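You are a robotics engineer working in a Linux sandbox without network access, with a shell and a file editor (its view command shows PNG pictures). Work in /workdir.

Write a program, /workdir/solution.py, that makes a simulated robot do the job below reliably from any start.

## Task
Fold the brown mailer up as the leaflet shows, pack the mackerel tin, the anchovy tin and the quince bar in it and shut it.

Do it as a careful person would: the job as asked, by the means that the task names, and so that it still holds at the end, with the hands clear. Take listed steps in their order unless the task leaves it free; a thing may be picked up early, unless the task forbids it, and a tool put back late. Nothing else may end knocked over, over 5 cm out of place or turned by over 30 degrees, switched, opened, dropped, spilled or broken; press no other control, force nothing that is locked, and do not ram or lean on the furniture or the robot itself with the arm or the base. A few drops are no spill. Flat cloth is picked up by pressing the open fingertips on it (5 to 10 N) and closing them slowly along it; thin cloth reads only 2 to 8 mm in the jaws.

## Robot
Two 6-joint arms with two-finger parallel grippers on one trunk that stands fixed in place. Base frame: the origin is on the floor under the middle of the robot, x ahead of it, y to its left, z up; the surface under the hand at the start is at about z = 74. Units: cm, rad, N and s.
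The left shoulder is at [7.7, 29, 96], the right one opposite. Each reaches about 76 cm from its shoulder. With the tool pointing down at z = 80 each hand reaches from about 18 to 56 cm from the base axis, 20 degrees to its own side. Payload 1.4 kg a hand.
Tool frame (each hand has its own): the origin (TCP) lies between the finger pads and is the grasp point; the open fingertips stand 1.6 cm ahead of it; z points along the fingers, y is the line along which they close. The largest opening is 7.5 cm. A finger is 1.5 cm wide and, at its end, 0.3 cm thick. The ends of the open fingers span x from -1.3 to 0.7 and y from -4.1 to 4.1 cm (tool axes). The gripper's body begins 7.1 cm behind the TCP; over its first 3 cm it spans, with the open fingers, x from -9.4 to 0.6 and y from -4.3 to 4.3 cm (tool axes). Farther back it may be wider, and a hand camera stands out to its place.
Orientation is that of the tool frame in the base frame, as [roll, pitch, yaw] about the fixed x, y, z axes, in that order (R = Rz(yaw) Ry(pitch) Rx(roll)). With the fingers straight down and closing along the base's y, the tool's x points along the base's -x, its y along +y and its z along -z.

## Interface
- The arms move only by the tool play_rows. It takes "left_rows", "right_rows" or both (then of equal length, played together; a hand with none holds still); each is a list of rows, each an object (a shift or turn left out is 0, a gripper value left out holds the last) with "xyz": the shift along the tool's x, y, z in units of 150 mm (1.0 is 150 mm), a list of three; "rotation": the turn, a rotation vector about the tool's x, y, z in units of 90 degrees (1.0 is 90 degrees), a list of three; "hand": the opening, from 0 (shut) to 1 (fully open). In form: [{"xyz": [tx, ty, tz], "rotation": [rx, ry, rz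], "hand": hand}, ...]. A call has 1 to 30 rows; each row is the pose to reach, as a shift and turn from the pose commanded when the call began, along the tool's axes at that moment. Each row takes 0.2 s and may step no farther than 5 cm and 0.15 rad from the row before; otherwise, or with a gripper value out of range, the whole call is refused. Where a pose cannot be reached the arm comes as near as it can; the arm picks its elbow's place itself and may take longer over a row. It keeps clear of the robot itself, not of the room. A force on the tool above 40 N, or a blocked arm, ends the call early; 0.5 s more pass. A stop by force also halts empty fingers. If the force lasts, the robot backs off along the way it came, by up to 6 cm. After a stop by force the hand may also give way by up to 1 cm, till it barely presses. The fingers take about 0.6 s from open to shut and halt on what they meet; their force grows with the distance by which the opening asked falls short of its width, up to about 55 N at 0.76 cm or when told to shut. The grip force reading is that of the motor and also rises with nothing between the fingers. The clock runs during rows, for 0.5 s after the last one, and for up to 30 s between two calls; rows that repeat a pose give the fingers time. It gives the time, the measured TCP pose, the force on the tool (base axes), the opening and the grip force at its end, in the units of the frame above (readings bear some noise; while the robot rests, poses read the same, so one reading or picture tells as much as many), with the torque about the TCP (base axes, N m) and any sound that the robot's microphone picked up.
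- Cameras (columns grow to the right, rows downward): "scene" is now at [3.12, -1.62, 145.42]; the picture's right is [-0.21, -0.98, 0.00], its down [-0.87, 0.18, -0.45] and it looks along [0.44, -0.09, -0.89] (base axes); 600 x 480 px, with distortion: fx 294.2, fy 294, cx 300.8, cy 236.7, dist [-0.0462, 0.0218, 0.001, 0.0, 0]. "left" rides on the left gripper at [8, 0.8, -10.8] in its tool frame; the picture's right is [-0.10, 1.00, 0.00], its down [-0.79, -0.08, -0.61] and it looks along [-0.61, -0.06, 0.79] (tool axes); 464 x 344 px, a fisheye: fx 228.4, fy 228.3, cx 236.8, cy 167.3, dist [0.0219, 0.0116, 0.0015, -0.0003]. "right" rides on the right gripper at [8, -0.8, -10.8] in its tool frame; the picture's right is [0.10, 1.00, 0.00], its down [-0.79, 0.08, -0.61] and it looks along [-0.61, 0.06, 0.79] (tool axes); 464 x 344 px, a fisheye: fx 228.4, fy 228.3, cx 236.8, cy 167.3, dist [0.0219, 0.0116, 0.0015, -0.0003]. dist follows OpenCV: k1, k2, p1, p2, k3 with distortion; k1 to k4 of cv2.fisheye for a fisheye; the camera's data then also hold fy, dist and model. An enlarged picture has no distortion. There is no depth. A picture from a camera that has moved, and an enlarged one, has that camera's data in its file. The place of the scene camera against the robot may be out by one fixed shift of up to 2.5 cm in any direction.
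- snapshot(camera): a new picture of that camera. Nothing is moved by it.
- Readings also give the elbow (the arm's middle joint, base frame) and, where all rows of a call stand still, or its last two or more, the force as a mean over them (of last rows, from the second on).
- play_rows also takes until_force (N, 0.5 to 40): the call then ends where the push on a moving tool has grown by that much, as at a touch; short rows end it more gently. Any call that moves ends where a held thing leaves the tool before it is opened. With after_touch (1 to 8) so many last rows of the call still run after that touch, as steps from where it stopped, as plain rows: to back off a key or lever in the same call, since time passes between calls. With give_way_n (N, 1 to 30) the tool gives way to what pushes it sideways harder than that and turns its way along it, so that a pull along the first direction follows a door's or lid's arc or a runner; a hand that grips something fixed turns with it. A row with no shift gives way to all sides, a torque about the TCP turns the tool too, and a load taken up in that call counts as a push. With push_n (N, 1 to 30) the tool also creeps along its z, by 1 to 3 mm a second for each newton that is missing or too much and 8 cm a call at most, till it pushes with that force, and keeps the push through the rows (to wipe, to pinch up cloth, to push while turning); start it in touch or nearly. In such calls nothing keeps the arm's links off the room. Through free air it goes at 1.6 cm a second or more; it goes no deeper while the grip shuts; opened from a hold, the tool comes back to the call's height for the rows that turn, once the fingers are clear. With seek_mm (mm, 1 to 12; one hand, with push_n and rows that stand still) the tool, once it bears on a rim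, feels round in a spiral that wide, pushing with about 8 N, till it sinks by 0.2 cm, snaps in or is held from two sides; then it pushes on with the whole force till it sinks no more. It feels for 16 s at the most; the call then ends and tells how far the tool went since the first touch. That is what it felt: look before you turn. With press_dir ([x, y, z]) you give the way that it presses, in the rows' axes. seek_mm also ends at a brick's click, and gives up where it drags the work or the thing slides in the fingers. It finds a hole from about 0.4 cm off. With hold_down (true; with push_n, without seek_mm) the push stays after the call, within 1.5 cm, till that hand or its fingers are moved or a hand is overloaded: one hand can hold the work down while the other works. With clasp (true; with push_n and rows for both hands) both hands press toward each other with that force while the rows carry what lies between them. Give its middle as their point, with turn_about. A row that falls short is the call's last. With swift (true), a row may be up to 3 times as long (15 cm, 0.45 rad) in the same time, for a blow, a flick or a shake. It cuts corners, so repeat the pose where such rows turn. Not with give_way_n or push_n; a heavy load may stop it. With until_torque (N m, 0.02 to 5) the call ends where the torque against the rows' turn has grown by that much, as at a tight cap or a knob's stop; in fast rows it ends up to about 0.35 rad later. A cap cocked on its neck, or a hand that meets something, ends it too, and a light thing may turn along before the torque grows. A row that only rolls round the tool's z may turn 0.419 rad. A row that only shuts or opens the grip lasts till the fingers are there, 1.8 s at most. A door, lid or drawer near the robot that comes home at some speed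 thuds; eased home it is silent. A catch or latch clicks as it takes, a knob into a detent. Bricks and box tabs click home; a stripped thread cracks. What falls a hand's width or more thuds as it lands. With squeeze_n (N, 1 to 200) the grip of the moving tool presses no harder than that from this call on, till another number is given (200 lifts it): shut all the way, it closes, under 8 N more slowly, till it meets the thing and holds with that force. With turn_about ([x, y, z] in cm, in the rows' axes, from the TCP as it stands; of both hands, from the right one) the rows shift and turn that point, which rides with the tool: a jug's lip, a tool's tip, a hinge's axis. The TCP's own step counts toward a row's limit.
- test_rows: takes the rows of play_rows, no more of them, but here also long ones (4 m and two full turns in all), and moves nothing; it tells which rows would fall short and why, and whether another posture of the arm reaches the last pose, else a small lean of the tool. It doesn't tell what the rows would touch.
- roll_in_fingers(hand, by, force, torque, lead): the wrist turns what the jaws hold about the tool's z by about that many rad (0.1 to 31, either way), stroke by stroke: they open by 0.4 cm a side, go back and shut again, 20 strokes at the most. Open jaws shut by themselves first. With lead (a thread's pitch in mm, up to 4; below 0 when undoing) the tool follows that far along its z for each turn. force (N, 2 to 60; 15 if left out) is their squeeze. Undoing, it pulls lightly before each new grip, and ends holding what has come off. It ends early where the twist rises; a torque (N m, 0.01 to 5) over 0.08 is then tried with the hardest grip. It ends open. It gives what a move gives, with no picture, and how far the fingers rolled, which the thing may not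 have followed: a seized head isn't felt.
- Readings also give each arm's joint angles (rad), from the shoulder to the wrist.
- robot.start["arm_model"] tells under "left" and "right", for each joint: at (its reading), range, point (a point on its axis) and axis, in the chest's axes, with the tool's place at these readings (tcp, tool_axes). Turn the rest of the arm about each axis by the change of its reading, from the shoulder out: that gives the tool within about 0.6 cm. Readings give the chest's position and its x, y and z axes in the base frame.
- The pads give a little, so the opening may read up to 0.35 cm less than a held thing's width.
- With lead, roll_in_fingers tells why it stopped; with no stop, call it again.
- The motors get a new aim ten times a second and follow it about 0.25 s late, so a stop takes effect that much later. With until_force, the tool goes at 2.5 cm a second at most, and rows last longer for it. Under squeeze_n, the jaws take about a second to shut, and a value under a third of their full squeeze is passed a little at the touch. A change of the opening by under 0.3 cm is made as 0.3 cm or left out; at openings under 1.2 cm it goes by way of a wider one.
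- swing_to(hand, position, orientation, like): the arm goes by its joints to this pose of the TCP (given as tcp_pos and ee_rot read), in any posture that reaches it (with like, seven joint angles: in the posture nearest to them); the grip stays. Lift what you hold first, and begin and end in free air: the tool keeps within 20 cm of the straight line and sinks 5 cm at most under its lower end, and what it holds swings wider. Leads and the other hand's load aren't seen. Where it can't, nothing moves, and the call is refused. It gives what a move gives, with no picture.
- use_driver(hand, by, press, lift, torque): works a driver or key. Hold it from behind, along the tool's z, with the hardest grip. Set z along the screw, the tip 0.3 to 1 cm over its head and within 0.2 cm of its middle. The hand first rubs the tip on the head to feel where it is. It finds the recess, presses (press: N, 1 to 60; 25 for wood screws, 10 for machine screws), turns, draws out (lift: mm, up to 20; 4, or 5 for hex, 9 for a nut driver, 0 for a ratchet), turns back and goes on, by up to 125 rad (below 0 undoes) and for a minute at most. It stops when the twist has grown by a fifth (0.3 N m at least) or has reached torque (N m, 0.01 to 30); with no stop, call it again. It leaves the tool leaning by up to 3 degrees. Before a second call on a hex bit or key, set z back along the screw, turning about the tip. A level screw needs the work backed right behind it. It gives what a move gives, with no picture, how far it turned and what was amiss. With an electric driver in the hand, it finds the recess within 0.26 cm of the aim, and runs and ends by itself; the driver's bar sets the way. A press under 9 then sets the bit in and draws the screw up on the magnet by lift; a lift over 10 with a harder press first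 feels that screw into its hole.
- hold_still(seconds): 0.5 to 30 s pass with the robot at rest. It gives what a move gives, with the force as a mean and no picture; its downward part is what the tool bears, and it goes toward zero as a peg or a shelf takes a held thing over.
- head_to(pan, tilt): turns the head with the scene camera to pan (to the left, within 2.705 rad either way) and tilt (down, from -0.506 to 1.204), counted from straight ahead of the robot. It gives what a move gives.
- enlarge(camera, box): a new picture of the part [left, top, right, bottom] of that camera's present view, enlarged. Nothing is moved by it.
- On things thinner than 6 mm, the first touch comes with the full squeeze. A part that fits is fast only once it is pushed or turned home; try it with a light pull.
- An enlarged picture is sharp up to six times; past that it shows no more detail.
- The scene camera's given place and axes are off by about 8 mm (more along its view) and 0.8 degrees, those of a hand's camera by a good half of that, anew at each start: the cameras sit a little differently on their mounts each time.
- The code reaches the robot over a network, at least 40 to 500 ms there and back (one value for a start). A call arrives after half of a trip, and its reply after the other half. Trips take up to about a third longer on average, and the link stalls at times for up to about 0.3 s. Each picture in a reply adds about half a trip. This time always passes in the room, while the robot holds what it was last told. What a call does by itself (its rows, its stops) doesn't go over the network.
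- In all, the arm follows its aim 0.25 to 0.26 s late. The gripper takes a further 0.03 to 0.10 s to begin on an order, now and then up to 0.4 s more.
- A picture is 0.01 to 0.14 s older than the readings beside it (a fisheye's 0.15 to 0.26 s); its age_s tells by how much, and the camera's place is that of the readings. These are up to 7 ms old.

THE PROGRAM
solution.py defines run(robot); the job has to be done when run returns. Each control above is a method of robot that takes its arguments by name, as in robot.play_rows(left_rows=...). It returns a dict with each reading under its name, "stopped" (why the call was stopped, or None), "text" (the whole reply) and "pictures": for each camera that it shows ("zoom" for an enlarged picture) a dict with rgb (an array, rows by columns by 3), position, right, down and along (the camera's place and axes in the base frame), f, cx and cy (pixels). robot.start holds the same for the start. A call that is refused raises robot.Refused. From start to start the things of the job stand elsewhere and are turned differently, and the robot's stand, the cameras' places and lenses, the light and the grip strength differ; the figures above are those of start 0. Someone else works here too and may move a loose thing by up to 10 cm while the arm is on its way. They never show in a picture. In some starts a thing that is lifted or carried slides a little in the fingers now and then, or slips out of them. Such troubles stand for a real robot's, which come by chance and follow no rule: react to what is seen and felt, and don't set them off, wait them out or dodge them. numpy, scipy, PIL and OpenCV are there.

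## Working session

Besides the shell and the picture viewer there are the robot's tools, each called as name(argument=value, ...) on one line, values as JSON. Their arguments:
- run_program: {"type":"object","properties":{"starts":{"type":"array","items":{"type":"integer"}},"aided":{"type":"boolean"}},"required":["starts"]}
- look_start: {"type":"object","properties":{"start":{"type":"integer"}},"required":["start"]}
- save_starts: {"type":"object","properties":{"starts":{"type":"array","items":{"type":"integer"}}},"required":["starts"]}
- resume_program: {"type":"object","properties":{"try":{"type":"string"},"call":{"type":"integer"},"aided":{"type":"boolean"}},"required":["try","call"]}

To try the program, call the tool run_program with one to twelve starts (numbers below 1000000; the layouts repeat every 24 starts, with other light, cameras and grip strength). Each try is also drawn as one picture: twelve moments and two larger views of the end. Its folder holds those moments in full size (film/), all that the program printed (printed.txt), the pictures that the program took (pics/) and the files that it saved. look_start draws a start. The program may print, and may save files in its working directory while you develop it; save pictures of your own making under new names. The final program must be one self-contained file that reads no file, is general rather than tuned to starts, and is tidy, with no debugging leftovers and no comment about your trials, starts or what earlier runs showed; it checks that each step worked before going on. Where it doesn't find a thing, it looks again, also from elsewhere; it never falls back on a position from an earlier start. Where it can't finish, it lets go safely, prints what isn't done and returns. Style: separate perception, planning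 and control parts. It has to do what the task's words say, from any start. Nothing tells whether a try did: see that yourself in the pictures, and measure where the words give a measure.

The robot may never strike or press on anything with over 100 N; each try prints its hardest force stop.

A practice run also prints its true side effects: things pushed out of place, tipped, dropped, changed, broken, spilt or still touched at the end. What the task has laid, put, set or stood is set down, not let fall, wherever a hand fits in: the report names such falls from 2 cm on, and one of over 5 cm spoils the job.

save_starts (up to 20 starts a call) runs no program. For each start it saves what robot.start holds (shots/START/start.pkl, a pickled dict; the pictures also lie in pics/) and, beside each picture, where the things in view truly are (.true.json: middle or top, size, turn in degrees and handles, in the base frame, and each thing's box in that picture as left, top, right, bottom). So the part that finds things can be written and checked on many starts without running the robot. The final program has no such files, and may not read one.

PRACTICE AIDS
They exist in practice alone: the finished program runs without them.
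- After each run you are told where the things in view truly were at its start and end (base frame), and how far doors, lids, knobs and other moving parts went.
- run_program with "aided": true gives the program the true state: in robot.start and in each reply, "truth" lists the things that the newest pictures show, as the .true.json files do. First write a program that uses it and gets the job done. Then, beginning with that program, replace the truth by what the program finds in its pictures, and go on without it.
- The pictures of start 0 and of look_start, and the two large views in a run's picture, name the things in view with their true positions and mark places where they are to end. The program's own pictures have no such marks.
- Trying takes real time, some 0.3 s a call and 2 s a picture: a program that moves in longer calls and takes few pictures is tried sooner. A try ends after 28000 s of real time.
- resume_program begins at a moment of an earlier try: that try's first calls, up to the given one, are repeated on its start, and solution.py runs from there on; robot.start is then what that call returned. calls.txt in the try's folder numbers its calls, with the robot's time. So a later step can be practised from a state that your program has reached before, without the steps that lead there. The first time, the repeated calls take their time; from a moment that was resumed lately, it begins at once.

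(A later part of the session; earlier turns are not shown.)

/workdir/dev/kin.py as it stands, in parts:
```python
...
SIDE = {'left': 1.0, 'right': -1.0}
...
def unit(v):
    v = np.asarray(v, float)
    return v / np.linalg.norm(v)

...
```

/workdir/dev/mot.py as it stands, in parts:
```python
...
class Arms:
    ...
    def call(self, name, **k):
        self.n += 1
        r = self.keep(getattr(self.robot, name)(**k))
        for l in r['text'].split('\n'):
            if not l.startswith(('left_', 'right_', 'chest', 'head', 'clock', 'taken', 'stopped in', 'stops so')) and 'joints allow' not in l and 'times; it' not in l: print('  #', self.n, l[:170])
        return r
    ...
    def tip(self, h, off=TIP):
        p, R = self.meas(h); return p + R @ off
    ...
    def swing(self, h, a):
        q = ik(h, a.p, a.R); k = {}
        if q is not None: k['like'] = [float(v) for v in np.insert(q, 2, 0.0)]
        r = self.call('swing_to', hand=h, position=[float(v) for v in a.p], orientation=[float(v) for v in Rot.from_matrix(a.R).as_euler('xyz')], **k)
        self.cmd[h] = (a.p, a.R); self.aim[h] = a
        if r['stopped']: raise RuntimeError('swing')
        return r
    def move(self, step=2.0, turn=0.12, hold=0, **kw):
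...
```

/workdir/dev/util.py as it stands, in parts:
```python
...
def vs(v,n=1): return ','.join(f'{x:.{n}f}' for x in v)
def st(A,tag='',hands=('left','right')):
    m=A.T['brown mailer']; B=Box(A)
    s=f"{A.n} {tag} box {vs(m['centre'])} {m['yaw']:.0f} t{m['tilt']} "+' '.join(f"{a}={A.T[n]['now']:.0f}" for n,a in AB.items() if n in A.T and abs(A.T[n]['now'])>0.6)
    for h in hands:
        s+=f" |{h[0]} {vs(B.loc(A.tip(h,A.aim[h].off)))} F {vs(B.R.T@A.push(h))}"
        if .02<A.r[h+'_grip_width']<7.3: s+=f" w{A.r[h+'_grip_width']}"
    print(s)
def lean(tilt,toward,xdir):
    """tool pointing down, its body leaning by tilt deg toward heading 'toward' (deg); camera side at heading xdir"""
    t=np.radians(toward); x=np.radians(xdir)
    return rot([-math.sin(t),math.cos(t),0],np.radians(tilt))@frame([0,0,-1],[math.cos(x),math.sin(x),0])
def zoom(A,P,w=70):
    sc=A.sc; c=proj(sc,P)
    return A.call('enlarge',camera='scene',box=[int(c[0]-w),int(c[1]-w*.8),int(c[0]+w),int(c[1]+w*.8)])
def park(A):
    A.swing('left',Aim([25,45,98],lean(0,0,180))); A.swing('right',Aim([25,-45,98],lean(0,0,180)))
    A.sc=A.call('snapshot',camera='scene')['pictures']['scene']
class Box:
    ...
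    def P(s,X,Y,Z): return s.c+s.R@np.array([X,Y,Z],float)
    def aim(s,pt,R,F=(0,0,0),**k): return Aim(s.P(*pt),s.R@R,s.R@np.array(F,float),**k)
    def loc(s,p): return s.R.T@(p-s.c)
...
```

```bash
cd /workdir; cat tmp/summ.py; python3 - <<'E'
import json,glob
for s in range(24):
    T={}
    for f in glob.glob(f'shots/{s}/pics/*.true.json'):
        d=json.load(open(f)); d=d if isinstance(d,list) else d.get('things',d)
        for t in d: T[t['name']]=t
    print(s,*[f"{n[:4]} {T[n]['centre'][0]:.0f},{T[n]['centre'][1]:.0f},{T[n]['yaw']:.0f}" for n in ('brown mailer','mackerel tin','anchovy tin','quince bar') if n in T], [n for n in T if not n.startswith(('brown','mack','anch','quin'))],sep=' | ')
E
cat dev/b.sh dev/mont.py; cat runs/018_start4/solution.py | sed -n '/^def run/,$p'; cat runs/018_start4/printed.txt
```

```text
import json,pickle,numpy as np
np.set_printoptions(precision=1,suppress=True,linewidth=200)
for i in range(24):
    T={}
    for c in ['scene','left','right']:
        for t in json.load(open(f'shots/{i}/pics/000_{c}.true.json'))['things']: T[t['name']]=t
    m=T['brown mailer']
    s=f"{i:2d} mailer {m['centre']} {m['size']} yaw {m['yaw']} in {T.get('brown mailer inside',{}).get('size')}"
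    for n in ['mackerel tin','anchovy tin','quince bar']:
        t=T.get(n)
        s+=f" | {n[:3]} {t['centre'][:2]} {t['size']} {t['yaw']}" if t else ' | -'
    print(s)
names=set()
for i in range(24):
    for c in ['scene','left','right']:
        for t in json.load(open(f'shots/{i}/pics/000_{c}.true.json'))['things']: names.add(t['name'])
print(names)
0 | brow 42,2,-140 | mack 50,32,-24 | anch 36,24,-176 | quin 38,-49,59 | []
1 | brow 55,-10,62 | mack 49,32,-111 | anch 51,19,150 | quin 40,-64,80 | []
2 | brow 46,16,-152 | mack 62,40,116 | anch 47,51,-124 | quin 44,-32,-51 | []
3 | brow 43,-7,-1 | mack 51,42,24 | anch 37,34,171 | quin 49,-32,-57 | []
4 | brow 41,2,-90 | mack 31,48,-151 | anch 63,26,11 | quin 46,-37,110 | []
5 | brow 40,-12,-98 | mack 60,15,-54 | anch 42,22,-57 | quin 49,-50,161 | []
6 | brow 38,3,-98 | mack 33,40,178 | anch 62,25,-158 | quin 32,-33,-61 | []
7 | brow 43,3,-58 | mack 55,35,-45 | anch 30,49,98 | quin 42,-28,-51 | []
8 | brow 44,6,-47 | mack 53,53,-80 | anch 66,40,6 | quin 58,-36,4 | []
9 | brow 51,-1,128 | mack 74,9,-155 | anch 47,28,113 | quin 53,-44,29 | []
10 | brow 44,6,172 | mack 65,37,-129 | anch 38,30,-65 | quin 44,-41,-121 | []
11 | brow 48,3,-147 | mack 50,32,148 | anch 64,36,128 | quin 40,-20,61 | []
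12 | brow 50,-9,9 | mack 61,25,82 | anch 38,38,178 | quin 40,-42,-79 | []
13 | brow 49,5,-173 | mack 52,34,-98 | anch 30,42,-60 | quin 38,-33,41 | []
14 | brow 40,8,-51 | mack 51,43,-78 | anch 36,39,57 | quin 42,-27,-54 | []
15 | brow 40,6,-94 | mack 36,42,137 | anch 53,39,-65 | quin 60,-16,51 | []
16 | brow 46,-7,74 | mack 65,44,-81 | anch 45,28,-33 | quin 47,-37,-74 | []
17 | brow 39,-6,-131 | mack 69,30,-154 | anch 37,20,46 | quin 51,-40,-132 | []
18 | brow 39,2,-79 | mack 62,30,-73 | anch 45,39,-103 | quin 35,-30,-10 | []
19 | brow 41,-3,-115 | mack 36,35,35 | anch 54,23,-69 | quin 52,-42,-101 | []
20 | brow 38,6,-111 | mack 41,43,139 | anch 31,32,-8 | quin 54,-20,-65 | []
21 | brow 39,13,-90 | mack 55,34,148 | anch 42,45,-150 | quin 55,-18,168 | []
22 | brow 35,9,-97 | mack 57,32,109 | anch 45,50,-91 | quin 38,-35,-4 | []
23 | brow 44,2,170 | mack 63,33,96 | anch 47,37,-20 | quin 52,-31,93 | []
#!/bin/bash
# build an experiment into solution.py
cd /workdir; cat dev/kin.py dev/mot.py "$@" > solution.py; python3 -m py_compile solution.py
import sys,glob,numpy as np
from PIL import Image,ImageDraw
# usage: mont.py out cols scale gamma files...
out,cols,sc,gam=sys.argv[1],int(sys.argv[2]),float(sys.argv[3]),float(sys.argv[4]);fs=sys.argv[5:]
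W,H=int(600*sc),int(480*sc)
M=Image.new('RGB',(W*cols,H*-(-len(fs)//cols)))
for i,f in enumerate(fs):
    im=Image.open(f).convert('RGB'); k=min(W/im.width,H/im.height); im=im.resize((int(im.width*k),int(im.height*k)),Image.LANCZOS)
    im=Image.fromarray((255*(np.array(im)/255)**gam).astype('uint8'))
    ImageDraw.Draw(im).text((3,3),f.split('/')[-1][:-4],fill=(255,255,0))
    M.paste(im,(i%cols*W,i//cols*H))
M.save(out)
def run(robot):
    A=Arms(robot); park(A)
    RL=lean(35,90,100)
    A.swing('left',Aim([39,4,80],RL))
    A.move(left=Aim([39,4,76],RL,g=0),squeeze_n=10)
    A.move(left=Aim([39,4,74.5],RL,[0,0,-5]),step=0.7)
    A.move(left=Aim(A.tip('left'),RL,[0,0,-20]),step=0.7); hold=A.aim['left']
    B=Box(A)
    A.move(right=B.aim((27,0,8),lean(15,0,-90),g=0),step=4)
    A.call('snapshot',camera='scene')
    for tl,N in ((0,5),(5,5),(10,5),(15,5),(20,5),(-5,5),(5,3),(5,8),(5,5)):
        R=lean(tl,0,-90)
        f=lambda X,Z,F=(0,0,0):B.aim((X,0,Z),R,F)
        A.move(right=[f(25,3),f(24.8,1),f(24.8,0,(0,0,-2))],step=1.5); z0=B.loc(A.tip('right'))[2]
        A.move(right=f(23.8,z0,(-N,0,-2)),step=.7); x0,_,z1=B.loc(A.tip('right'))
        A.move(right=[f(x0-Z*Z/26,z0+Z,(-N,0,1)) for Z in (.2,.8,1.5,2.2,3)],step=3); st(A,(tl,N,vs([z0,z1,x0])),['right'])
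        A.move(right=f(26,3),step=3)
    A.move(right=[f(26,8),B.aim((8,-14,8),RX(5)@lean(25,0,0))],step=4)
    for tl,N in ((0,6),(8,6),(4,10),(4,6)):
        R=RX(tl)@lean(25,0,0)
        f=lambda Y,Z,F=(0,0,0):B.aim((7,Y,Z),R,F)
        A.move(right=[f(-14.5,3),f(-14,1),f(-14,0,(0,0,-2))],step=1.5); z0=B.loc(A.tip('right'))[2]
        A.move(right=f(-13,z0,(0,N,-2)),step=.7); _,x0,z1=B.loc(A.tip('right'))
        A.move(right=[f(x0+Z*Z/12,z0+Z,(0,N,2)) for Z in (.2,.8,1.5,2.2)],step=3); st(A,(tl,N,vs([z0,z1,x0])),['right'])
        A.move(right=f(-14.5,3),step=3); st(A,'off',[])
        if A.T['front wall']['now']>1.5: break
12 (0, 5, '-0.0,0.0,23.2') box 40.5,1.9,74.1 -90 t0 ro=5 rt=6 ri=6 |r 22.9,-0.1,2.6 F -4.6,0.0,2.7
16 (5, 5, '0.0,0.1,23.2') box 40.5,1.9,74.1 -90 t0 ro=6 rt=6 ri=6 |r 22.8,-0.0,2.8 F -4.6,0.4,1.4
20 (10, 5, '0.1,0.2,23.2') box 40.5,1.9,74.1 -90 t0 ro=6 rt=5 ri=5 |r 22.9,-0.2,2.8 F -4.4,0.0,1.2
24 (15, 5, '0.2,0.3,23.2') box 40.5,1.9,74.1 -90 t0 ro=6 rt=6 ri=6 |r 22.8,0.1,3.0 F -4.5,-0.3,0.9
28 (20, 5, '0.3,0.4,23.2') box 40.5,2.0,74.1 -90 t0  |r 20.9,-0.4,3.5 F 0.2,0.4,2.4
32 (-5, 5, '0.1,-0.0,23.2') box 40.5,2.0,74.1 -90 t0 ro=6 rt=6 ri=6 |r 23.0,0.1,2.7 F -4.5,-0.2,2.9
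36 (5, 3, '0.2,0.1,23.3') box 40.5,2.0,74.1 -90 t0 ro=7 rt=5 ri=4 |r 23.0,-0.2,2.8 F -2.6,0.2,2.2
40 (5, 8, '0.1,0.1,23.1') box 40.5,2.0,74.1 -90 t0 ro=2 rt=12 ri=11 |r 22.6,-0.0,3.0 F -7.1,0.0,0.9
44 (5, 5, '0.0,0.1,23.2') box 40.5,2.0,74.1 -90 t0 ro=6 rt=6 ri=6 |r 22.9,0.0,2.8 F -4.4,-0.2,1.5
49 (0, 6, '0.2,0.4,-12.7') box 41.0,2.2,74.1 -87 t0  |r 5.2,-9.0,4.1 F 0.6,0.5,1.1
50 off box 41.0,2.2,74.1 -87 t0 
53 (8, 6, '0.2,0.3,-12.2') box 41.2,2.3,74.1 -87 t0  |r 5.2,-8.6,4.4 F 1.6,-1.0,3.4
54 off box 41.2,2.3,74.1 -87 t0 
57 (4, 10, '0.2,2.8,-6.6') box 41.2,2.3,74.1 -87 t0  |r 5.6,0.8,6.0 F 1.0,-1.6,3.4
58 off box 41.2,2.3,74.1 -87 t0 
61 (4, 6, '0.2,1.4,-9.6') box 41.2,2.3,74.1 -87 t0  |r 5.7,-5.4,4.2 F 1.2,-1.7,4.4
62 off box 41.2,2.3,74.1 -87 t0 
```

```bash
cd /workdir; cat > dev/e1.py <<'E'
def run(robot):
    A=Arms(robot); park(A); B=Box(A)
    RH=lean(35,90,0)
    A.swing('right',B.aim((0,5,7),RH))
    A.move(right=B.aim((0,5,2),RH,g=0),squeeze_n=10)
    A.move(right=B.aim((0,5,.5),RH,[0,0,-5]),step=0.7)
    hp=B.loc(A.tip('right'))
    hold=lambda N:B.aim(hp,RH,[0,-N,-15])
    A.move(right=hold(0),step=0.7)
    R=lean(30,-90,0); print(R[:,1]); k=-np.sign(R[1,1]); off=(0,k*3.85,1.6)
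    f=lambda Y,Z,F=(0,0,0):B.aim((3.5,Y,Z),R,F,off=off)
    A.swing('left',f(-15,8)); A.call('snapshot',camera='scene')
    def arc(a,N,r=6.26):
        c,s=math.cos(math.radians(a)),math.sin(math.radians(a))
        return f(y0+r-r*c,z0+r*s,(0,N*c+1.5*s,-N*s+1.5*c))
    for N,top in ((5,30),(5,45),(5,60)):
        A.move(left=[f(-14.5,3),f(-13.8,1),f(-13.8,0,(0,0,-4))],step=1.5); z0=B.loc(A.tip('left',off))[2]
        A.move(left=f(-12.7,z0,(0,N+1,-3.5)),right=hold(N*.7),step=.7); _,y0,z1=B.loc(A.tip('left',off))
        A.move(left=[arc(a,N) for a in (2,6,12,20,30,38,45,52,60) if a<=top],step=3); st(A,(N,vs([z0,z1,y0])),['left'])
        zoom(A,B.P(0,-9,3),45)
        y,z=B.loc(A.tip('left',off))[1:]
        A.move(left=[f(y,z),f(y-3,z+1.5)],right=hold(0),step=1); st(A,'rel',[])
        if A.T['front wall']['now']>5: break
    A.call('hold_still',seconds=10); st(A,'10s',[])
E
dev/b.sh dev/util.py dev/e1.py
```

```text
(no output)
```

run_program(starts=[23], aided=true)

```text
start 23: the program ran to its end; ended at 51 s after 25 calls; force stops 0; side effects: prize box is still touched; prize box back is still touched; picture: runs/020_start23/film.png
truly, at the start (base frame, cm): brown mailer middle [43.9, 2.1, 74.1], turned 170.0 degrees; mackerel tin middle [63.2, 33.2, 75.0], turned 96.0 degrees; brown mailer inside top [43.8, 1.7, 74.3], turned 170.0 degrees; anchovy tin middle [47.4, 36.6, 74.9], turned -20.0 degrees; quince bar middle [51.7, -30.6, 74.9], turned 93.0 degrees; brown mailer right back ear middle [29.5, -4.8, 74.1], turned to 0.0 degrees (shut 90.0, open 0.0); brown mailer right lid wing middle [29.1, -14.6, 74.1], turned to 0.0 degrees (shut 90.0, open 0.0); brown mailer right front ear middle [32.9, 13.7, 74.1], turned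 to -0.0 degrees (shut 90.0, open 0.0); brown mailer back wall middle [42.2, -7.3, 74.1], turned to -0.0 degrees (shut 90.0, open 0.0); brown mailer lid middle [40.5, -16.5, 74.1], turned to 0.0 degrees (shut 90.0, open 0.0); brown mailer right outer wall middle [30.6, 4.5, 74.1], turned to -0.0 degrees (shut 90.0, open 0.0); brown mailer right wall top middle [27.2, 5.2, 74.1], turned to 0.0 degrees (shut 90.0, open 0.0); brown mailer right inner wall middle [23.8, 5.8, 74.1], turned to 0.0 degrees (shut 90.0, open 0.0); brown mailer front wall middle [45.6, 11.5, 74.1], turned to 0.0 degrees (shut 90.0, open 0.0); brown mailer tuck flap middle [38.8, -25.4, 74.1], turned to -0.0 degrees (shut 90.0, open 0.0); brown mailer left lid wing middle [51.8, -18.7, 74.1], turned to 0.0 degrees (shut 90.0, open 0.0)
truly, at the end (base frame, cm): brown mailer middle [43.9, 2.3, 74.2], turned 170.0 degrees; mackerel tin middle [63.2, 33.2, 75.0], turned 96.0 degrees; brown mailer inside top [43.8, 1.9, 74.3], turned 170.0 degrees; anchovy tin middle [47.4, 36.6, 74.9], turned -20.0 degrees; quince bar middle [51.7, -30.6, 74.9], turned 93.0 degrees; brown mailer back wall middle [42.2, -7.1, 74.1], turned to 0.0 degrees (shut 90.0, open 0.0); brown mailer front wall middle [45.6, 11.7, 74.2], turned to 0.3 degrees (shut 90.0, open 0.0); brown mailer lid middle [40.6, -16.4, 74.1], turned to -0.0 degrees (shut 90.0, open 0.0); brown mailer right front ear middle [32.9, 13.8, 74.2], turned to 0.0 degrees (shut 90.0, open 0.0); brown mailer left back ear middle [54.9, -9.3, 74.2], turned to 0.0 degrees (shut 90.0, open 0.0); brown mailer right back ear middle [29.6, -4.7, 74.2], turned to 0.0 degrees (shut 90.0, open 0.0); brown mailer right outer wall middle [30.6, 4.6, 74.2],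 turned to 0.0 degrees (shut 90.0, open 0.0); brown mailer left outer wall middle [57.2, -0.1, 74.2], turned to 0.0 degrees (shut 90.0, open 0.0); brown mailer left lid wing middle [51.9, -18.5, 74.2], turned to 0.0 degrees (shut 90.0, open 0.0); brown mailer right lid wing middle [29.2, -14.5, 74.2], turned to 0.0 degrees (shut 90.0, open 0.0); brown mailer right wall top middle [27.2, 5.3, 74.2], turned to -0.0 degrees (shut 90.0, open 0.0)
truly, parts that move: brown mailer right back ear turns from 90 (shut) to 0 (open) degrees: 0 at the start, 0 to 0 on the way, 0 at the end; brown mailer right lid wing turns from 90 (shut) to 0 (open) degrees: 0 at the start, 0 to 0 on the way, 0 at the end; brown mailer right front ear turns from 90 (shut) to 0 (open) degrees: -0 at the start, -0 to -0 on the way, 0 at the end; brown mailer back wall turns from 90 (shut) to 0 (open) degrees: -0 at the start, -0 to -0 on the way, 0 at the end; brown mailer lid turns from 90 (shut) to 0 (open) degrees: 0 at the start, 0 to 0 on the way, -0 at the end; brown mailer right outer wall turns from 90 (shut) to 0 (open) degrees: -0 at the start, -0 to -0 on the way, 0 at the end; brown mailer right wall top turns from 90 (shut) to 0 (open) degrees: 0 at the start, 0 to 0 on the way, -0 at the end; brown mailer right inner wall turns from 90 (shut) to 0 (open) degrees: 0 at the start, 0 to 0 on the way, 0 at the end
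[-0.   -0.87 -0.5 ]
12 (5, '0.1,0.3,-12.7') box 43.9,2.3,74.2 170 t0  |l 3.9,-9.7,2.9 F 0.0,0.2,2.0
14 rel box 43.9,2.3,74.2 170 t0 
17 (5, '0.1,0.2,-12.7') box 43.9,2.3,74.2 170 t0  |l 4.1,-8.9,3.7 F -0.2,-0.3,1.3
19 rel box 43.9,2.3,74.2 170 t0 
22 (5, '0.1,0.2,-12.7') box 43.9,2.3,74.2 170 t0  |l 4.1,-8.1,4.3 F 0.1,-0.6,1.0
24 rel box 43.9,2.3,74.2 170 t0 
25 10s box 43.9,2.3,74.2 170 t0
```

```bash
cd /workdir; ls runs/020_start23/pics runs/020_start23/film; python3 dev/mont.py tmp/a.png 3 0.8 0.7 runs/020_start23/pics/*zoom.png
```

```text
runs/020_start23/film:
00_0s.png
01_3s.png
02_9s.png
03_9s.png
04_13s.png
05_19s.png
06_26s.png
07_33s.png
08_40s.png
09_40s.png
10_51s.png
11_51s.png

runs/020_start23/pics:
000_left.json
000_left.png
000_right.json
000_right.png
000_scene.json
000_scene.png
003_scene.json
003_scene.png
010_scene.json
010_scene.png
015_zoom.json
015_zoom.png
021_zoom.json
021_zoom.png
027_zoom.json
027_zoom.png
```

View /workdir/tmp/a.png

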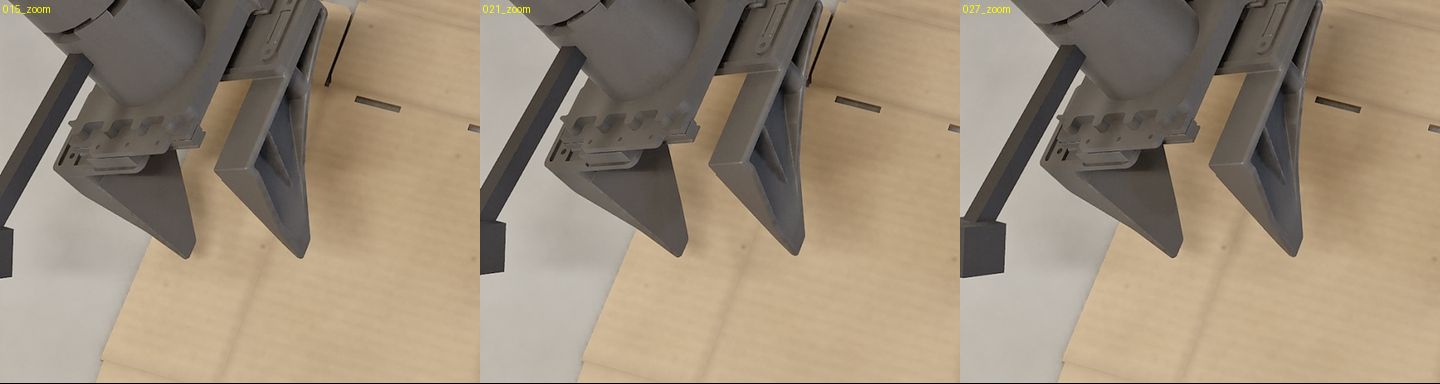

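```bash
cd /workdir; cat >> dev/util.py <<'E'
def hz(A,h,off,w=40):
    """zoom of the hand camera about a tool point"""
    s=-SIDE[h]*-1
    pos=np.array([8,.8*s,-10.8]); ri=unit([-.10*s,1,0]); al=unit([-.61,-.06*s,.79]); dn=np.cross(al,ri)
    d=np.array(off,float)-pos; x,y,z=d@ri,d@dn,d@al; r=math.hypot(x,y); th=math.atan2(r,z)
    u,v=236.8+228.4*th*x/r,167.3+228.4*th*y/r
    return A.call('enlarge',camera=h,box=[int(u-w),int(v-w*.75),int(u+w),int(v+w*.75)])
E
cat > dev/e1.py <<'E'
def run(robot):
    A=Arms(robot); park(A); B=Box(A)
    RH=lean(35,90,0)
    A.swing('right',B.aim((0,5,7),RH))
    A.move(right=B.aim((0,5,2),RH,g=0),squeeze_n=10)
    A.move(right=B.aim((0,5,.5),RH,[0,0,-5]),step=0.7)
    hp=B.loc(A.tip('right'))
    hold=lambda N:B.aim(hp,RH,[0,-N,-18])
    A.move(right=hold(0),step=0.7)
    R=lean(20,-90,0); k=-np.sign(R[1,1]); off=(0,k*3.85,1.6)
    f=lambda Y,Z,F=(0,0,0):B.aim((3.5,Y,Z),R,F,off=off)
    A.swing('left',f(-15,8)); A.call('snapshot',camera='scene')
    def arc(a,N,r=6.26):
        c,s=math.cos(math.radians(a)),math.sin(math.radians(a))
        return f(y0+r-r*c,z0+r*s,(0,N*c+1.5*s,-N*s+1.5*c))
    for N in (10,):
        A.move(left=[f(-14.5,3),f(-13.8,1),f(-13.8,0,(0,0,-5))],step=1.5); z0=B.loc(A.tip('left',off))[2]
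        st(A,'down',['left']); hz(A,'left',off)
        A.move(left=f(-12.7,z0,(0,N,-5)),right=hold(N*.7),step=.7); _,y0,z1=B.loc(A.tip('left',off))
        st(A,'push',['left']); hz(A,'left',off)
        for a in (0,3,6,10,15,20,30,45):
            A.move(left=arc(a,N),step=3); st(A,a,['left'])
            if a in (0,3,6,15): hz(A,'left',off)
            if a>6 and A.T['front wall']['now']<1: break
E
dev/b.sh dev/util.py dev/e1.py
```

```text
(no output)
```

run_program(starts=[23], aided=true)

```text
start 23: the program ran to its end; ended at 26 s after 20 calls; force stops 0; side effects: prize box is still touched; prize box front is still touched; picture: runs/021_start23/film.png
truly, at the start (base frame, cm): brown mailer middle [43.9, 2.1, 74.1], turned 170.0 degrees; mackerel tin middle [63.2, 33.2, 75.0], turned 96.0 degrees; brown mailer inside top [43.8, 1.7, 74.3], turned 170.0 degrees; anchovy tin middle [47.4, 36.6, 74.9], turned -20.0 degrees; quince bar middle [51.7, -30.6, 74.9], turned 93.0 degrees; brown mailer right back ear middle [29.5, -4.8, 74.1], turned to 0.0 degrees (shut 90.0, open 0.0); brown mailer right lid wing middle [29.1, -14.6, 74.1], turned to 0.0 degrees (shut 90.0, open 0.0); brown mailer right front ear middle [32.9, 13.7, 74.1], turned to -0.0 degrees (shut 90.0, open 0.0); brown mailer back wall middle [42.2, -7.3, 74.1], turned to -0.0 degrees (shut 90.0, open 0.0); brown mailer lid middle [40.5, -16.5, 74.1], turned to 0.0 degrees (shut 90.0, open 0.0); brown mailer right outer wall middle [30.6, 4.5, 74.1], turned to -0.0 degrees (shut 90.0, open 0.0); brown mailer right wall top middle [27.2, 5.2, 74.1], turned to 0.0 degrees (shut 90.0, open 0.0); brown mailer right inner wall middle [23.8, 5.8, 74.1], turned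 to 0.0 degrees (shut 90.0, open 0.0); brown mailer front wall middle [45.6, 11.5, 74.1], turned to 0.0 degrees (shut 90.0, open 0.0); brown mailer tuck flap middle [38.8, -25.4, 74.1], turned to -0.0 degrees (shut 90.0, open 0.0); brown mailer left lid wing middle [51.8, -18.7, 74.1], turned to 0.0 degrees (shut 90.0, open 0.0)
truly, at the end (base frame, cm): brown mailer middle [43.9, 2.1, 74.2], turned 170.0 degrees; mackerel tin middle [63.2, 33.2, 75.0], turned 96.0 degrees; brown mailer inside top [43.8, 1.7, 74.3], turned 170.0 degrees; anchovy tin middle [47.4, 36.6, 74.9], turned -20.0 degrees; quince bar middle [51.7, -30.6, 74.9], turned 93.0 degrees; brown mailer back wall middle [42.2, -7.3, 74.2], turned to 0.0 degrees (shut 90.0, open 0.0); brown mailer front wall middle [45.5, 11.5, 74.2], turned to 0.9 degrees (shut 90.0, open 0.0); brown mailer right front ear middle [32.8, 13.6, 74.2], turned to 0.0 degrees (shut 90.0, open 0.0); brown mailer lid middle [40.6, -16.5, 74.2], turned to -0.0 degrees (shut 90.0, open 0.0); brown mailer left back ear middle [54.9, -9.4, 74.2], turned to 0.0 degrees (shut 90.0, open 0.0); brown mailer right back ear middle [29.6, -4.9, 74.2], turned to 0.0 degrees (shut 90.0, open 0.0); brown mailer right outer wall middle [30.6, 4.5, 74.2], turned to 0.0 degrees (shut 90.0, open 0.0); brown mailer left outer wall middle [57.2, -0.2, 74.2], turned to 0.0 degrees (shut 90.0, open 0.0); brown mailer left front ear middle [58.1, 9.2, 74.2], turned to 0.0 degrees (shut 90.0, open 0.0); brown mailer left lid wing middle [52.0, -18.6, 74.2], turned to 0.0 degrees (shut 90.0, open 0.0); brown mailer right wall top middle [27.1, 5.1, 74.2], turned to -0.0 degrees (shut 90.0, open 0.0)
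truly, parts that move: brown mailer right back ear turns from 90 (shut) to 0 (open) degrees: 0 at the start, 0 to 0 on the way, 0 at the end; brown mailer right lid wing turns from 90 (shut) to 0 (open) degrees: 0 at the start, 0 to 0 on the way, 0 at the end; brown mailer right front ear turns from 90 (shut) to 0 (open) degrees: -0 at the start, -0 to -0 on the way, 0 at the end; brown mailer back wall turns from 90 (shut) to 0 (open) degrees: -0 at the start, -0 to -0 on the way, 0 at the end; brown mailer lid turns from 90 (shut) to 0 (open) degrees: 0 at the start, 0 to 0 on the way, -0 at the end; brown mailer right outer wall turns from 90 (shut) to 0 (open) degrees: -0 at the start, -0 to -0 on the way, 0 at the end; brown mailer right wall top turns from 90 (shut) to 0 (open) degrees: 0 at the start, 0 to 0 on the way, -0 at the end; brown mailer right inner wall turns from 90 (shut) to 0 (open) degrees: 0 at the start, 0 to 0 on the way, 0 at the end
10 down box 43.9,2.2,74.2 170 t0  |l 3.4,-14.0,0.0 F 0.1,0.5,-5.4
12 push box 43.9,2.2,74.2 170 t0  |l 3.4,-12.5,0.1 F 0.1,9.3,-6.2
14 0 box 43.9,2.2,74.2 170 t0  |l 3.4,-12.5,0.2 F 0.1,9.4,-0.3
16 3 box 43.9,2.2,74.2 170 t0  |l 3.4,-12.5,0.2 F 0.3,9.3,0.5
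18 6 box 43.9,2.2,74.2 170 t0  |l 3.4,-12.5,0.2 F 0.4,9.2,1.5
20 10 box 43.9,2.1,74.2 170 t0 F=1 |l 3.6,-12.3,0.5 F 0.2,8.8,1.3
```

```bash
cd /workdir; python3 dev/mont.py tmp/a.png 3 0.8 0.7 runs/021_start23/pics/*zoom.png
```

```text
(no output)
```

View /workdir/tmp/a.png

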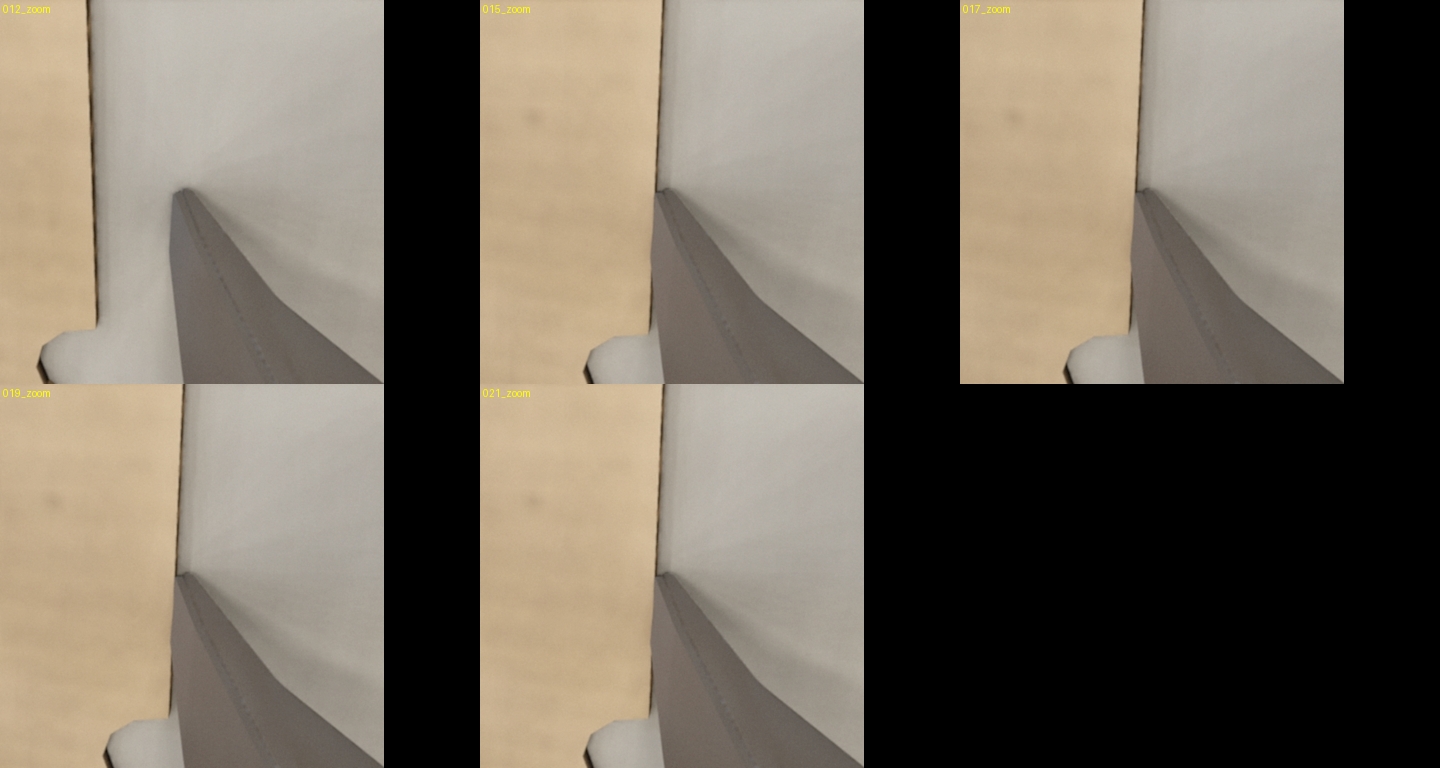

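```bash
cd /workdir; python3 - <<'E'
s=open('dev/e1.py').read()
s=s[:s.index("    def arc")]+'''    def arc(a,N,T=3,r=6.26):
        c,s=math.cos(math.radians(a)),math.sin(math.radians(a))
        return f(y0+r-r*c,z0+r*s,(0,N*c+T*s,-N*s+T*c))
    for N in (10,):
        A.move(left=[f(-14.5,3),f(-13.8,1),f(-13.8,0,(0,0,-5))],step=1.5); z0=B.loc(A.tip('left',off))[2]
        A.move(left=f(-12.7,z0,(0,N,-5)),right=hold(N*.7),step=.7); _,y0,z1=B.loc(A.tip('left',off))
        for a in (3,10,15,20,30,45,60):
            A.move(left=arc(a,N),step=3); st(A,a,['left'])
            if a in (10,20): hz(A,'left',off)
            if B.loc(A.tip('left',off))[2]>1.5 and A.T['front wall']['now']<1: break
'''
open('dev/e1.py','w').write(s)
E
dev/b.sh dev/util.py dev/e1.py
```

```text
(no output)
```

run_program(starts=[23], aided=true)

```text
start 23: the program ran to its end; ended at 28 s after 20 calls; force stops 0; side effects: prize box is still touched; picture: runs/022_start23/film.png
truly, at the start (base frame, cm): brown mailer middle [43.9, 2.1, 74.1], turned 170.0 degrees; mackerel tin middle [63.2, 33.2, 75.0], turned 96.0 degrees; brown mailer inside top [43.8, 1.7, 74.3], turned 170.0 degrees; anchovy tin middle [47.4, 36.6, 74.9], turned -20.0 degrees; quince bar middle [51.7, -30.6, 74.9], turned 93.0 degrees; brown mailer right back ear middle [29.5, -4.8, 74.1], turned to 0.0 degrees (shut 90.0, open 0.0); brown mailer right lid wing middle [29.1, -14.6, 74.1], turned to 0.0 degrees (shut 90.0, open 0.0); brown mailer right front ear middle [32.9, 13.7, 74.1], turned to -0.0 degrees (shut 90.0, open 0.0); brown mailer back wall middle [42.2, -7.3, 74.1], turned to -0.0 degrees (shut 90.0, open 0.0); brown mailer lid middle [40.5, -16.5, 74.1], turned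 to 0.0 degrees (shut 90.0, open 0.0); brown mailer right outer wall middle [30.6, 4.5, 74.1], turned to -0.0 degrees (shut 90.0, open 0.0); brown mailer right wall top middle [27.2, 5.2, 74.1], turned to 0.0 degrees (shut 90.0, open 0.0); brown mailer right inner wall middle [23.8, 5.8, 74.1], turned to 0.0 degrees (shut 90.0, open 0.0); brown mailer front wall middle [45.6, 11.5, 74.1], turned to 0.0 degrees (shut 90.0, open 0.0); brown mailer tuck flap middle [38.8, -25.4, 74.1], turned to -0.0 degrees (shut 90.0, open 0.0); brown mailer left lid wing middle [51.8, -18.7, 74.1], turned to 0.0 degrees (shut 90.0, open 0.0)
truly, at the end (base frame, cm): brown mailer middle [43.9, 2.2, 74.2], turned 170.0 degrees; mackerel tin middle [63.2, 33.2, 75.0], turned 96.0 degrees; brown mailer inside top [43.8, 1.8, 74.3], turned 170.0 degrees; anchovy tin middle [47.4, 36.6, 74.9], turned -20.0 degrees; quince bar middle [51.7, -30.6, 74.9], turned 93.0 degrees; brown mailer back wall middle [42.2, -7.2, 74.1], turned to 0.0 degrees (shut 90.0, open 0.0); brown mailer front wall middle [45.5, 11.6, 74.2], turned to 1.1 degrees (shut 90.0, open 0.0); brown mailer right outer wall middle [30.6, 4.5, 74.2], turned to 0.0 degrees (shut 90.0, open 0.0); brown mailer lid middle [40.6, -16.5, 74.2], turned to 0.0 degrees (shut 90.0, open 0.0); brown mailer right front ear middle [32.8, 13.7, 74.2], turned to -0.0 degrees (shut 90.0, open 0.0); brown mailer left back ear middle [54.9, -9.3, 74.2], turned to 0.0 degrees (shut 90.0, open 0.0); brown mailer right back ear middle [29.6, -4.9, 74.2], turned to 0.0 degrees (shut 90.0, open 0.0); brown mailer right wall top middle [27.1, 5.1, 74.2], turned to -0.0 degrees (shut 90.0, open 0.0); brown mailer left outer wall middle [57.2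, -0.1, 74.2], turned to 0.0 degrees (shut 90.0, open 0.0); brown mailer left lid wing middle [52.0, -18.6, 74.2], turned to 0.0 degrees (shut 90.0, open 0.0); brown mailer right lid wing middle [29.2, -14.6, 74.2], turned to 0.0 degrees (shut 90.0, open 0.0)
truly, parts that move: brown mailer right back ear turns from 90 (shut) to 0 (open) degrees: 0 at the start, 0 to 0 on the way, 0 at the end; brown mailer right lid wing turns from 90 (shut) to 0 (open) degrees: 0 at the start, 0 to 0 on the way, 0 at the end; brown mailer right front ear turns from 90 (shut) to 0 (open) degrees: -0 at the start, -0 to -0 on the way, -0 at the end; brown mailer back wall turns from 90 (shut) to 0 (open) degrees: -0 at the start, -0 to 0.5 on the way, 0 at the end; brown mailer lid turns from 90 (shut) to 0 (open) degrees: 0 at the start, 0 to 0 on the way, 0 at the end; brown mailer right outer wall turns from 90 (shut) to 0 (open) degrees: -0 at the start, -0 to -0 on the way, 0 at the end; brown mailer right wall top turns from 90 (shut) to 0 (open) degrees: 0 at the start, 0 to 0 on the way, -0 at the end; brown mailer right inner wall turns from 90 (shut) to 0 (open) degrees: 0 at the start, 0 to 0 on the way, 0 at the end
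12 3 box 43.9,2.2,74.2 170 t0  |l 3.7,-12.4,0.3 F -0.3,9.6,1.3
13 10 box 43.9,2.2,74.2 170 t0 F=2 |l 3.9,-12.3,0.7 F -0.2,9.4,1.8
15 15 box 43.9,2.2,74.2 170 t0 F=2 |l 3.9,-12.2,0.8 F -0.1,9.3,2.7
16 20 box 43.9,2.2,74.2 170 t0 F=1 |l 4.2,-7.0,2.4 F -0.3,0.1,3.0
18 30 box 43.9,2.2,74.2 170 t0 F=1 |l 4.1,-6.7,2.8 F -0.1,-0.3,2.0
19 45 box 43.9,2.2,74.2 170 t0 F=1 |l 4.1,-6.2,3.5 F -0.1,-0.6,1.6
20 60 box 43.9,2.2,74.2 170 t0 F=1 |l 4.1,-5.9,3.7 F 0.0,-0.6,1.5
```

```bash
cd /workdir
cat > dev/e1.py <<'E'
def run(robot):
    A=Arms(robot); park(A); B=Box(A)
    RH=lean(35,180,-160)
    A.swing('left',B.aim((-2,-3,7),RH))
    A.move(left=B.aim((-2,-3,2),RH,g=0),squeeze_n=10)
    A.move(left=B.aim((-2,-3,.5),RH,[0,0,-5]),step=0.7)
    hp=B.loc(A.tip('left'))
    hold=lambda N:B.aim(hp,RH,[N,0,-20])
    A.move(left=hold(0),step=0.7)
    R=lean(15,0,-90); k=np.sign(R[0,1]); off=(0,k*3.85,1.6)
    f=lambda X,Z,F=(0,0,0):B.aim((X,-9,Z),R,F,off=off)
    A.swing('right',f(19,8)); A.call('snapshot',camera='scene')
    def arc(a,N,T=2,r=5.95):
        c,s=math.cos(math.radians(a)),math.sin(math.radians(a))
        return f(x0-r+r*c,z0+r*s,(-N*c-T*s,0,-N*s+T*c))
    N=7
    A.move(right=[f(18,3),f(17.2,1),f(17.2,0,(0,0,-5))],step=1.5); z0=B.loc(A.tip('right',off))[2]
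    A.move(right=f(16,z0,(-N,0,-4)),left=hold(N*.7),step=.7); x0,_,z1=B.loc(A.tip('right',off)); st(A,'push',['right'])
    for a in (8,15,25,35,45,60,75,90):
        A.move(right=arc(a,N),step=3); st(A,a,['right'])
        if a in (15,45): hz(A,'right',off)
        if B.loc(A.tip('right',off))[2]>1.5 and A.T['right front ear']['now']<1: return
    A.move(right=[arc(90,0,0),arc(90,0,0,8),arc(45,0,0,9)],left=hold(0)); st(A,'rel',[])
    A.call('hold_still',seconds=10); st(A,'10s',[]); zoom(A,B.P(12,-9,3),45)
E
dev/b.sh dev/util.py dev/e1.py
```

```text
(no output)
```

run_program(starts=[4], aided=true)

```text
start 4: the program ran to its end; ended at 40 s after 24 calls; force stops 0; side effects: prize box is still touched; picture: runs/023_start4/film.png
truly, at the start (base frame, cm): brown mailer middle [41.0, 2.1, 74.1], turned -90.0 degrees; mackerel tin middle [31.1, 48.3, 75.0], turned -151.0 degrees; brown mailer inside top [41.4, 2.1, 74.3], turned -90.0 degrees; anchovy tin middle [63.3, 25.9, 74.9], turned 11.0 degrees; quince bar middle [45.6, -37.4, 74.9], turned 110.0 degrees; brown mailer right front ear middle [31.6, -10.7, 74.1], turned to -0.0 degrees (shut 90.0, open 0.0); brown mailer left front ear middle [31.7, 15.0, 74.1], turned to -0.0 degrees (shut 90.0, open 0.0); brown mailer front wall middle [31.5, 2.1, 74.1], turned to 0.0 degrees (shut 90.0, open 0.0); brown mailer left outer wall middle [41.1, 15.6, 74.1], turned to 0.0 degrees (shut 90.0, open 0.0); brown mailer left wall top middle [41.1, 19.1, 74.1], turned to 0.0 degrees (shut 90.0, open 0.0); brown mailer right outer wall middle [41.0, -11.4, 74.1], turned to 0.0 degrees (shut 90.0, open 0.0); brown mailer left inner wall middle [41.1, 22.5, 74.1], turned to 0.0 degrees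 (shut 90.0, open 0.0); brown mailer right wall top middle [41.0, -14.9, 74.1], turned to 0.0 degrees (shut 90.0, open 0.0); brown mailer right inner wall middle [41.0, -18.3, 74.1], turned to 0.0 degrees (shut 90.0, open 0.0); brown mailer left back ear middle [50.5, 14.9, 74.1], turned to 0.0 degrees (shut 90.0, open 0.0); brown mailer right back ear middle [50.4, -10.8, 74.1], turned to 0.0 degrees (shut 90.0, open 0.0)
truly, at the end (base frame, cm): brown mailer middle [40.6, 1.9, 74.1], turned -90.0 degrees; mackerel tin middle [31.1, 48.3, 75.0], turned -151.0 degrees; brown mailer inside top [41.0, 1.9, 74.3], turned -90.0 degrees; anchovy tin middle [63.3, 25.9, 74.9], turned 11.0 degrees; quince bar middle [45.6, -37.4, 74.9], turned 110.0 degrees; brown mailer right front ear middle [31.2, -10.2, 76.1], turned to 42.9 degrees (shut 90.0, open 0.0); brown mailer front wall middle [31.1, 1.9, 74.1], turned to 0.0 degrees (shut 90.0, open 0.0); brown mailer left outer wall middle [40.6, 15.4, 74.1], turned to 0.0 degrees (shut 90.0, open 0.0); brown mailer back wall middle [50.2, 1.9, 74.2], turned to 0.0 degrees (shut 90.0, open 0.0); brown mailer left front ear middle [31.1, 14.7, 74.2], turned to 0.0 degrees (shut 90.0, open 0.0); brown mailer right outer wall middle [40.6, -11.6, 74.2], turned to 0.0 degrees (shut 90.0, open 0.0); brown mailer left wall top middle [40.5, 18.9, 74.1], turned to -0.0 degrees (shut 90.0, open 0.0); brown mailer right wall top middle [40.7, -15.1, 74.2], turned to -0.0 degrees (shut 90.0, open 0.0); brown mailer left back ear middle [50.0, 14.8, 74.2], turned to 0.0 degrees (shut 90.0, open 0.0); brown mailer right inner wall middle [40.7, -18.5, 74.2], turned to -0.0 degrees (shut 90.0, open 0.0); brown mailer left inner wall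 middle [40.5, 22.3, 74.1], turned to -0.0 degrees (shut 90.0, open 0.0)
truly, parts that move: brown mailer right front ear turns from 90 (shut) to 0 (open) degrees: -0 at the start, -0 to 84.3 on the way, 42.9 at the end; brown mailer left front ear turns from 90 (shut) to 0 (open) degrees: -0 at the start, -0 to -0 on the way, 0 at the end; brown mailer front wall turns from 90 (shut) to 0 (open) degrees: 0 at the start, 0 to 0 on the way, 0 at the end; brown mailer left outer wall turns from 90 (shut) to 0 (open) degrees: 0 at the start, 0 to 0 on the way, 0 at the end; brown mailer left wall top turns from 90 (shut) to 0 (open) degrees: 0 at the start, 0 to 0 on the way, -0 at the end; brown mailer right outer wall turns from 90 (shut) to 0 (open) degrees: 0 at the start, 0 to 0 on the way, 0 at the end; brown mailer left inner wall turns from 90 (shut) to 0 (open) degrees: 0 at the start, 0 to 0 on the way, -0 at the end; brown mailer right wall top turns from 90 (shut) to 0 (open) degrees: 0 at the start, 0 to 0 on the way, -0 at the end
11 push box 40.6,1.9,74.1 -90 t0  |r 15.6,-8.6,0.2 F -6.3,-0.2,-4.5
12 8 box 40.6,1.9,74.1 -90 t0 rfe=3 |r 15.6,-8.6,0.6 F -6.4,0.0,2.4
13 15 box 40.6,1.9,74.1 -90 t0 rfe=9 |r 15.5,-8.6,1.2 F -6.6,-0.1,2.4
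15 25 box 40.6,1.9,74.1 -90 t0 rfe=16 |r 15.3,-8.6,1.9 F -6.4,-0.3,2.8
16 35 box 40.6,1.9,74.1 -90 t0 rfe=26 |r 15.0,-8.6,2.9 F -6.7,-0.4,1.4
17 45 box 40.6,1.9,74.1 -90 t0 rfe=35 |r 14.5,-8.6,3.6 F -6.7,-0.3,-0.2
19 60 box 40.6,1.9,74.1 -90 t0 rfe=48 |r 13.7,-8.6,4.6 F -6.4,-0.3,-2.7
20 75 box 40.6,1.9,74.1 -90 t0 rfe=62 |r 12.6,-8.6,5.5 F -5.5,-0.7,-5.2
21 90 box 40.6,1.9,74.1 -90 t0 rfe=84 |r 10.5,-8.7,6.2 F -3.4,-0.5,-7.9
22 rel box 40.6,1.9,74.1 -90 t0 rfe=43
23 10s box 40.6,1.9,74.1 -90 t0 rfe=43
```

```bash
cd /workdir; tail -5 runs/023_start4/calls.txt | cut -c1-150; cat > dev/e1.py <<'E'
def run(robot):
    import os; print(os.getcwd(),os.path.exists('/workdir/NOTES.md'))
    A=Arms(robot); A.sc=A.call('snapshot',camera='scene')['pictures']['scene']; B=Box(A)
    f=lambda X,Z,F=(0,0,0),tl=35,**k:B.aim((X,-9,Z),lean(tl,0,-90),F,**k)
    A.swing('right',f(18,8)); A.move(right=f(18,4,g=0),squeeze_n=10)
    def arc(a,r=4.5,T=1):
        c,s=math.cos(math.radians(a)),math.sin(math.radians(a))
        return f(10+r*c+.4*s,.3+r*s-.3*c,(-T*s,0,T*c),tl=np.interp(a,[40,90,150],[50,35,20]))
    for top in (70,90,110,130,150,170):
        r=np.interp(top,[100,170],[4.5,5])
        A.move(right=[arc(a,r) for a in range(30,top+1,20)],step=1.5,hold=2); st(A,top,['right'])
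        A.move(right=[arc(a,r,0) for a in range(top,29,-20)],step=1.5); st(A,'rel',[])
    A.call('hold_still',seconds=25); st(A,'25s',[]); zoom(A,B.P(12,-9,3),45)
E
dev/b.sh dev/util.py dev/e1.py
```

```text
20 25.4 s play_rows
21 26.3 s play_rows
22 28.5 s play_rows
23 39.2 s hold_still
24 39.4 s enlarge
```

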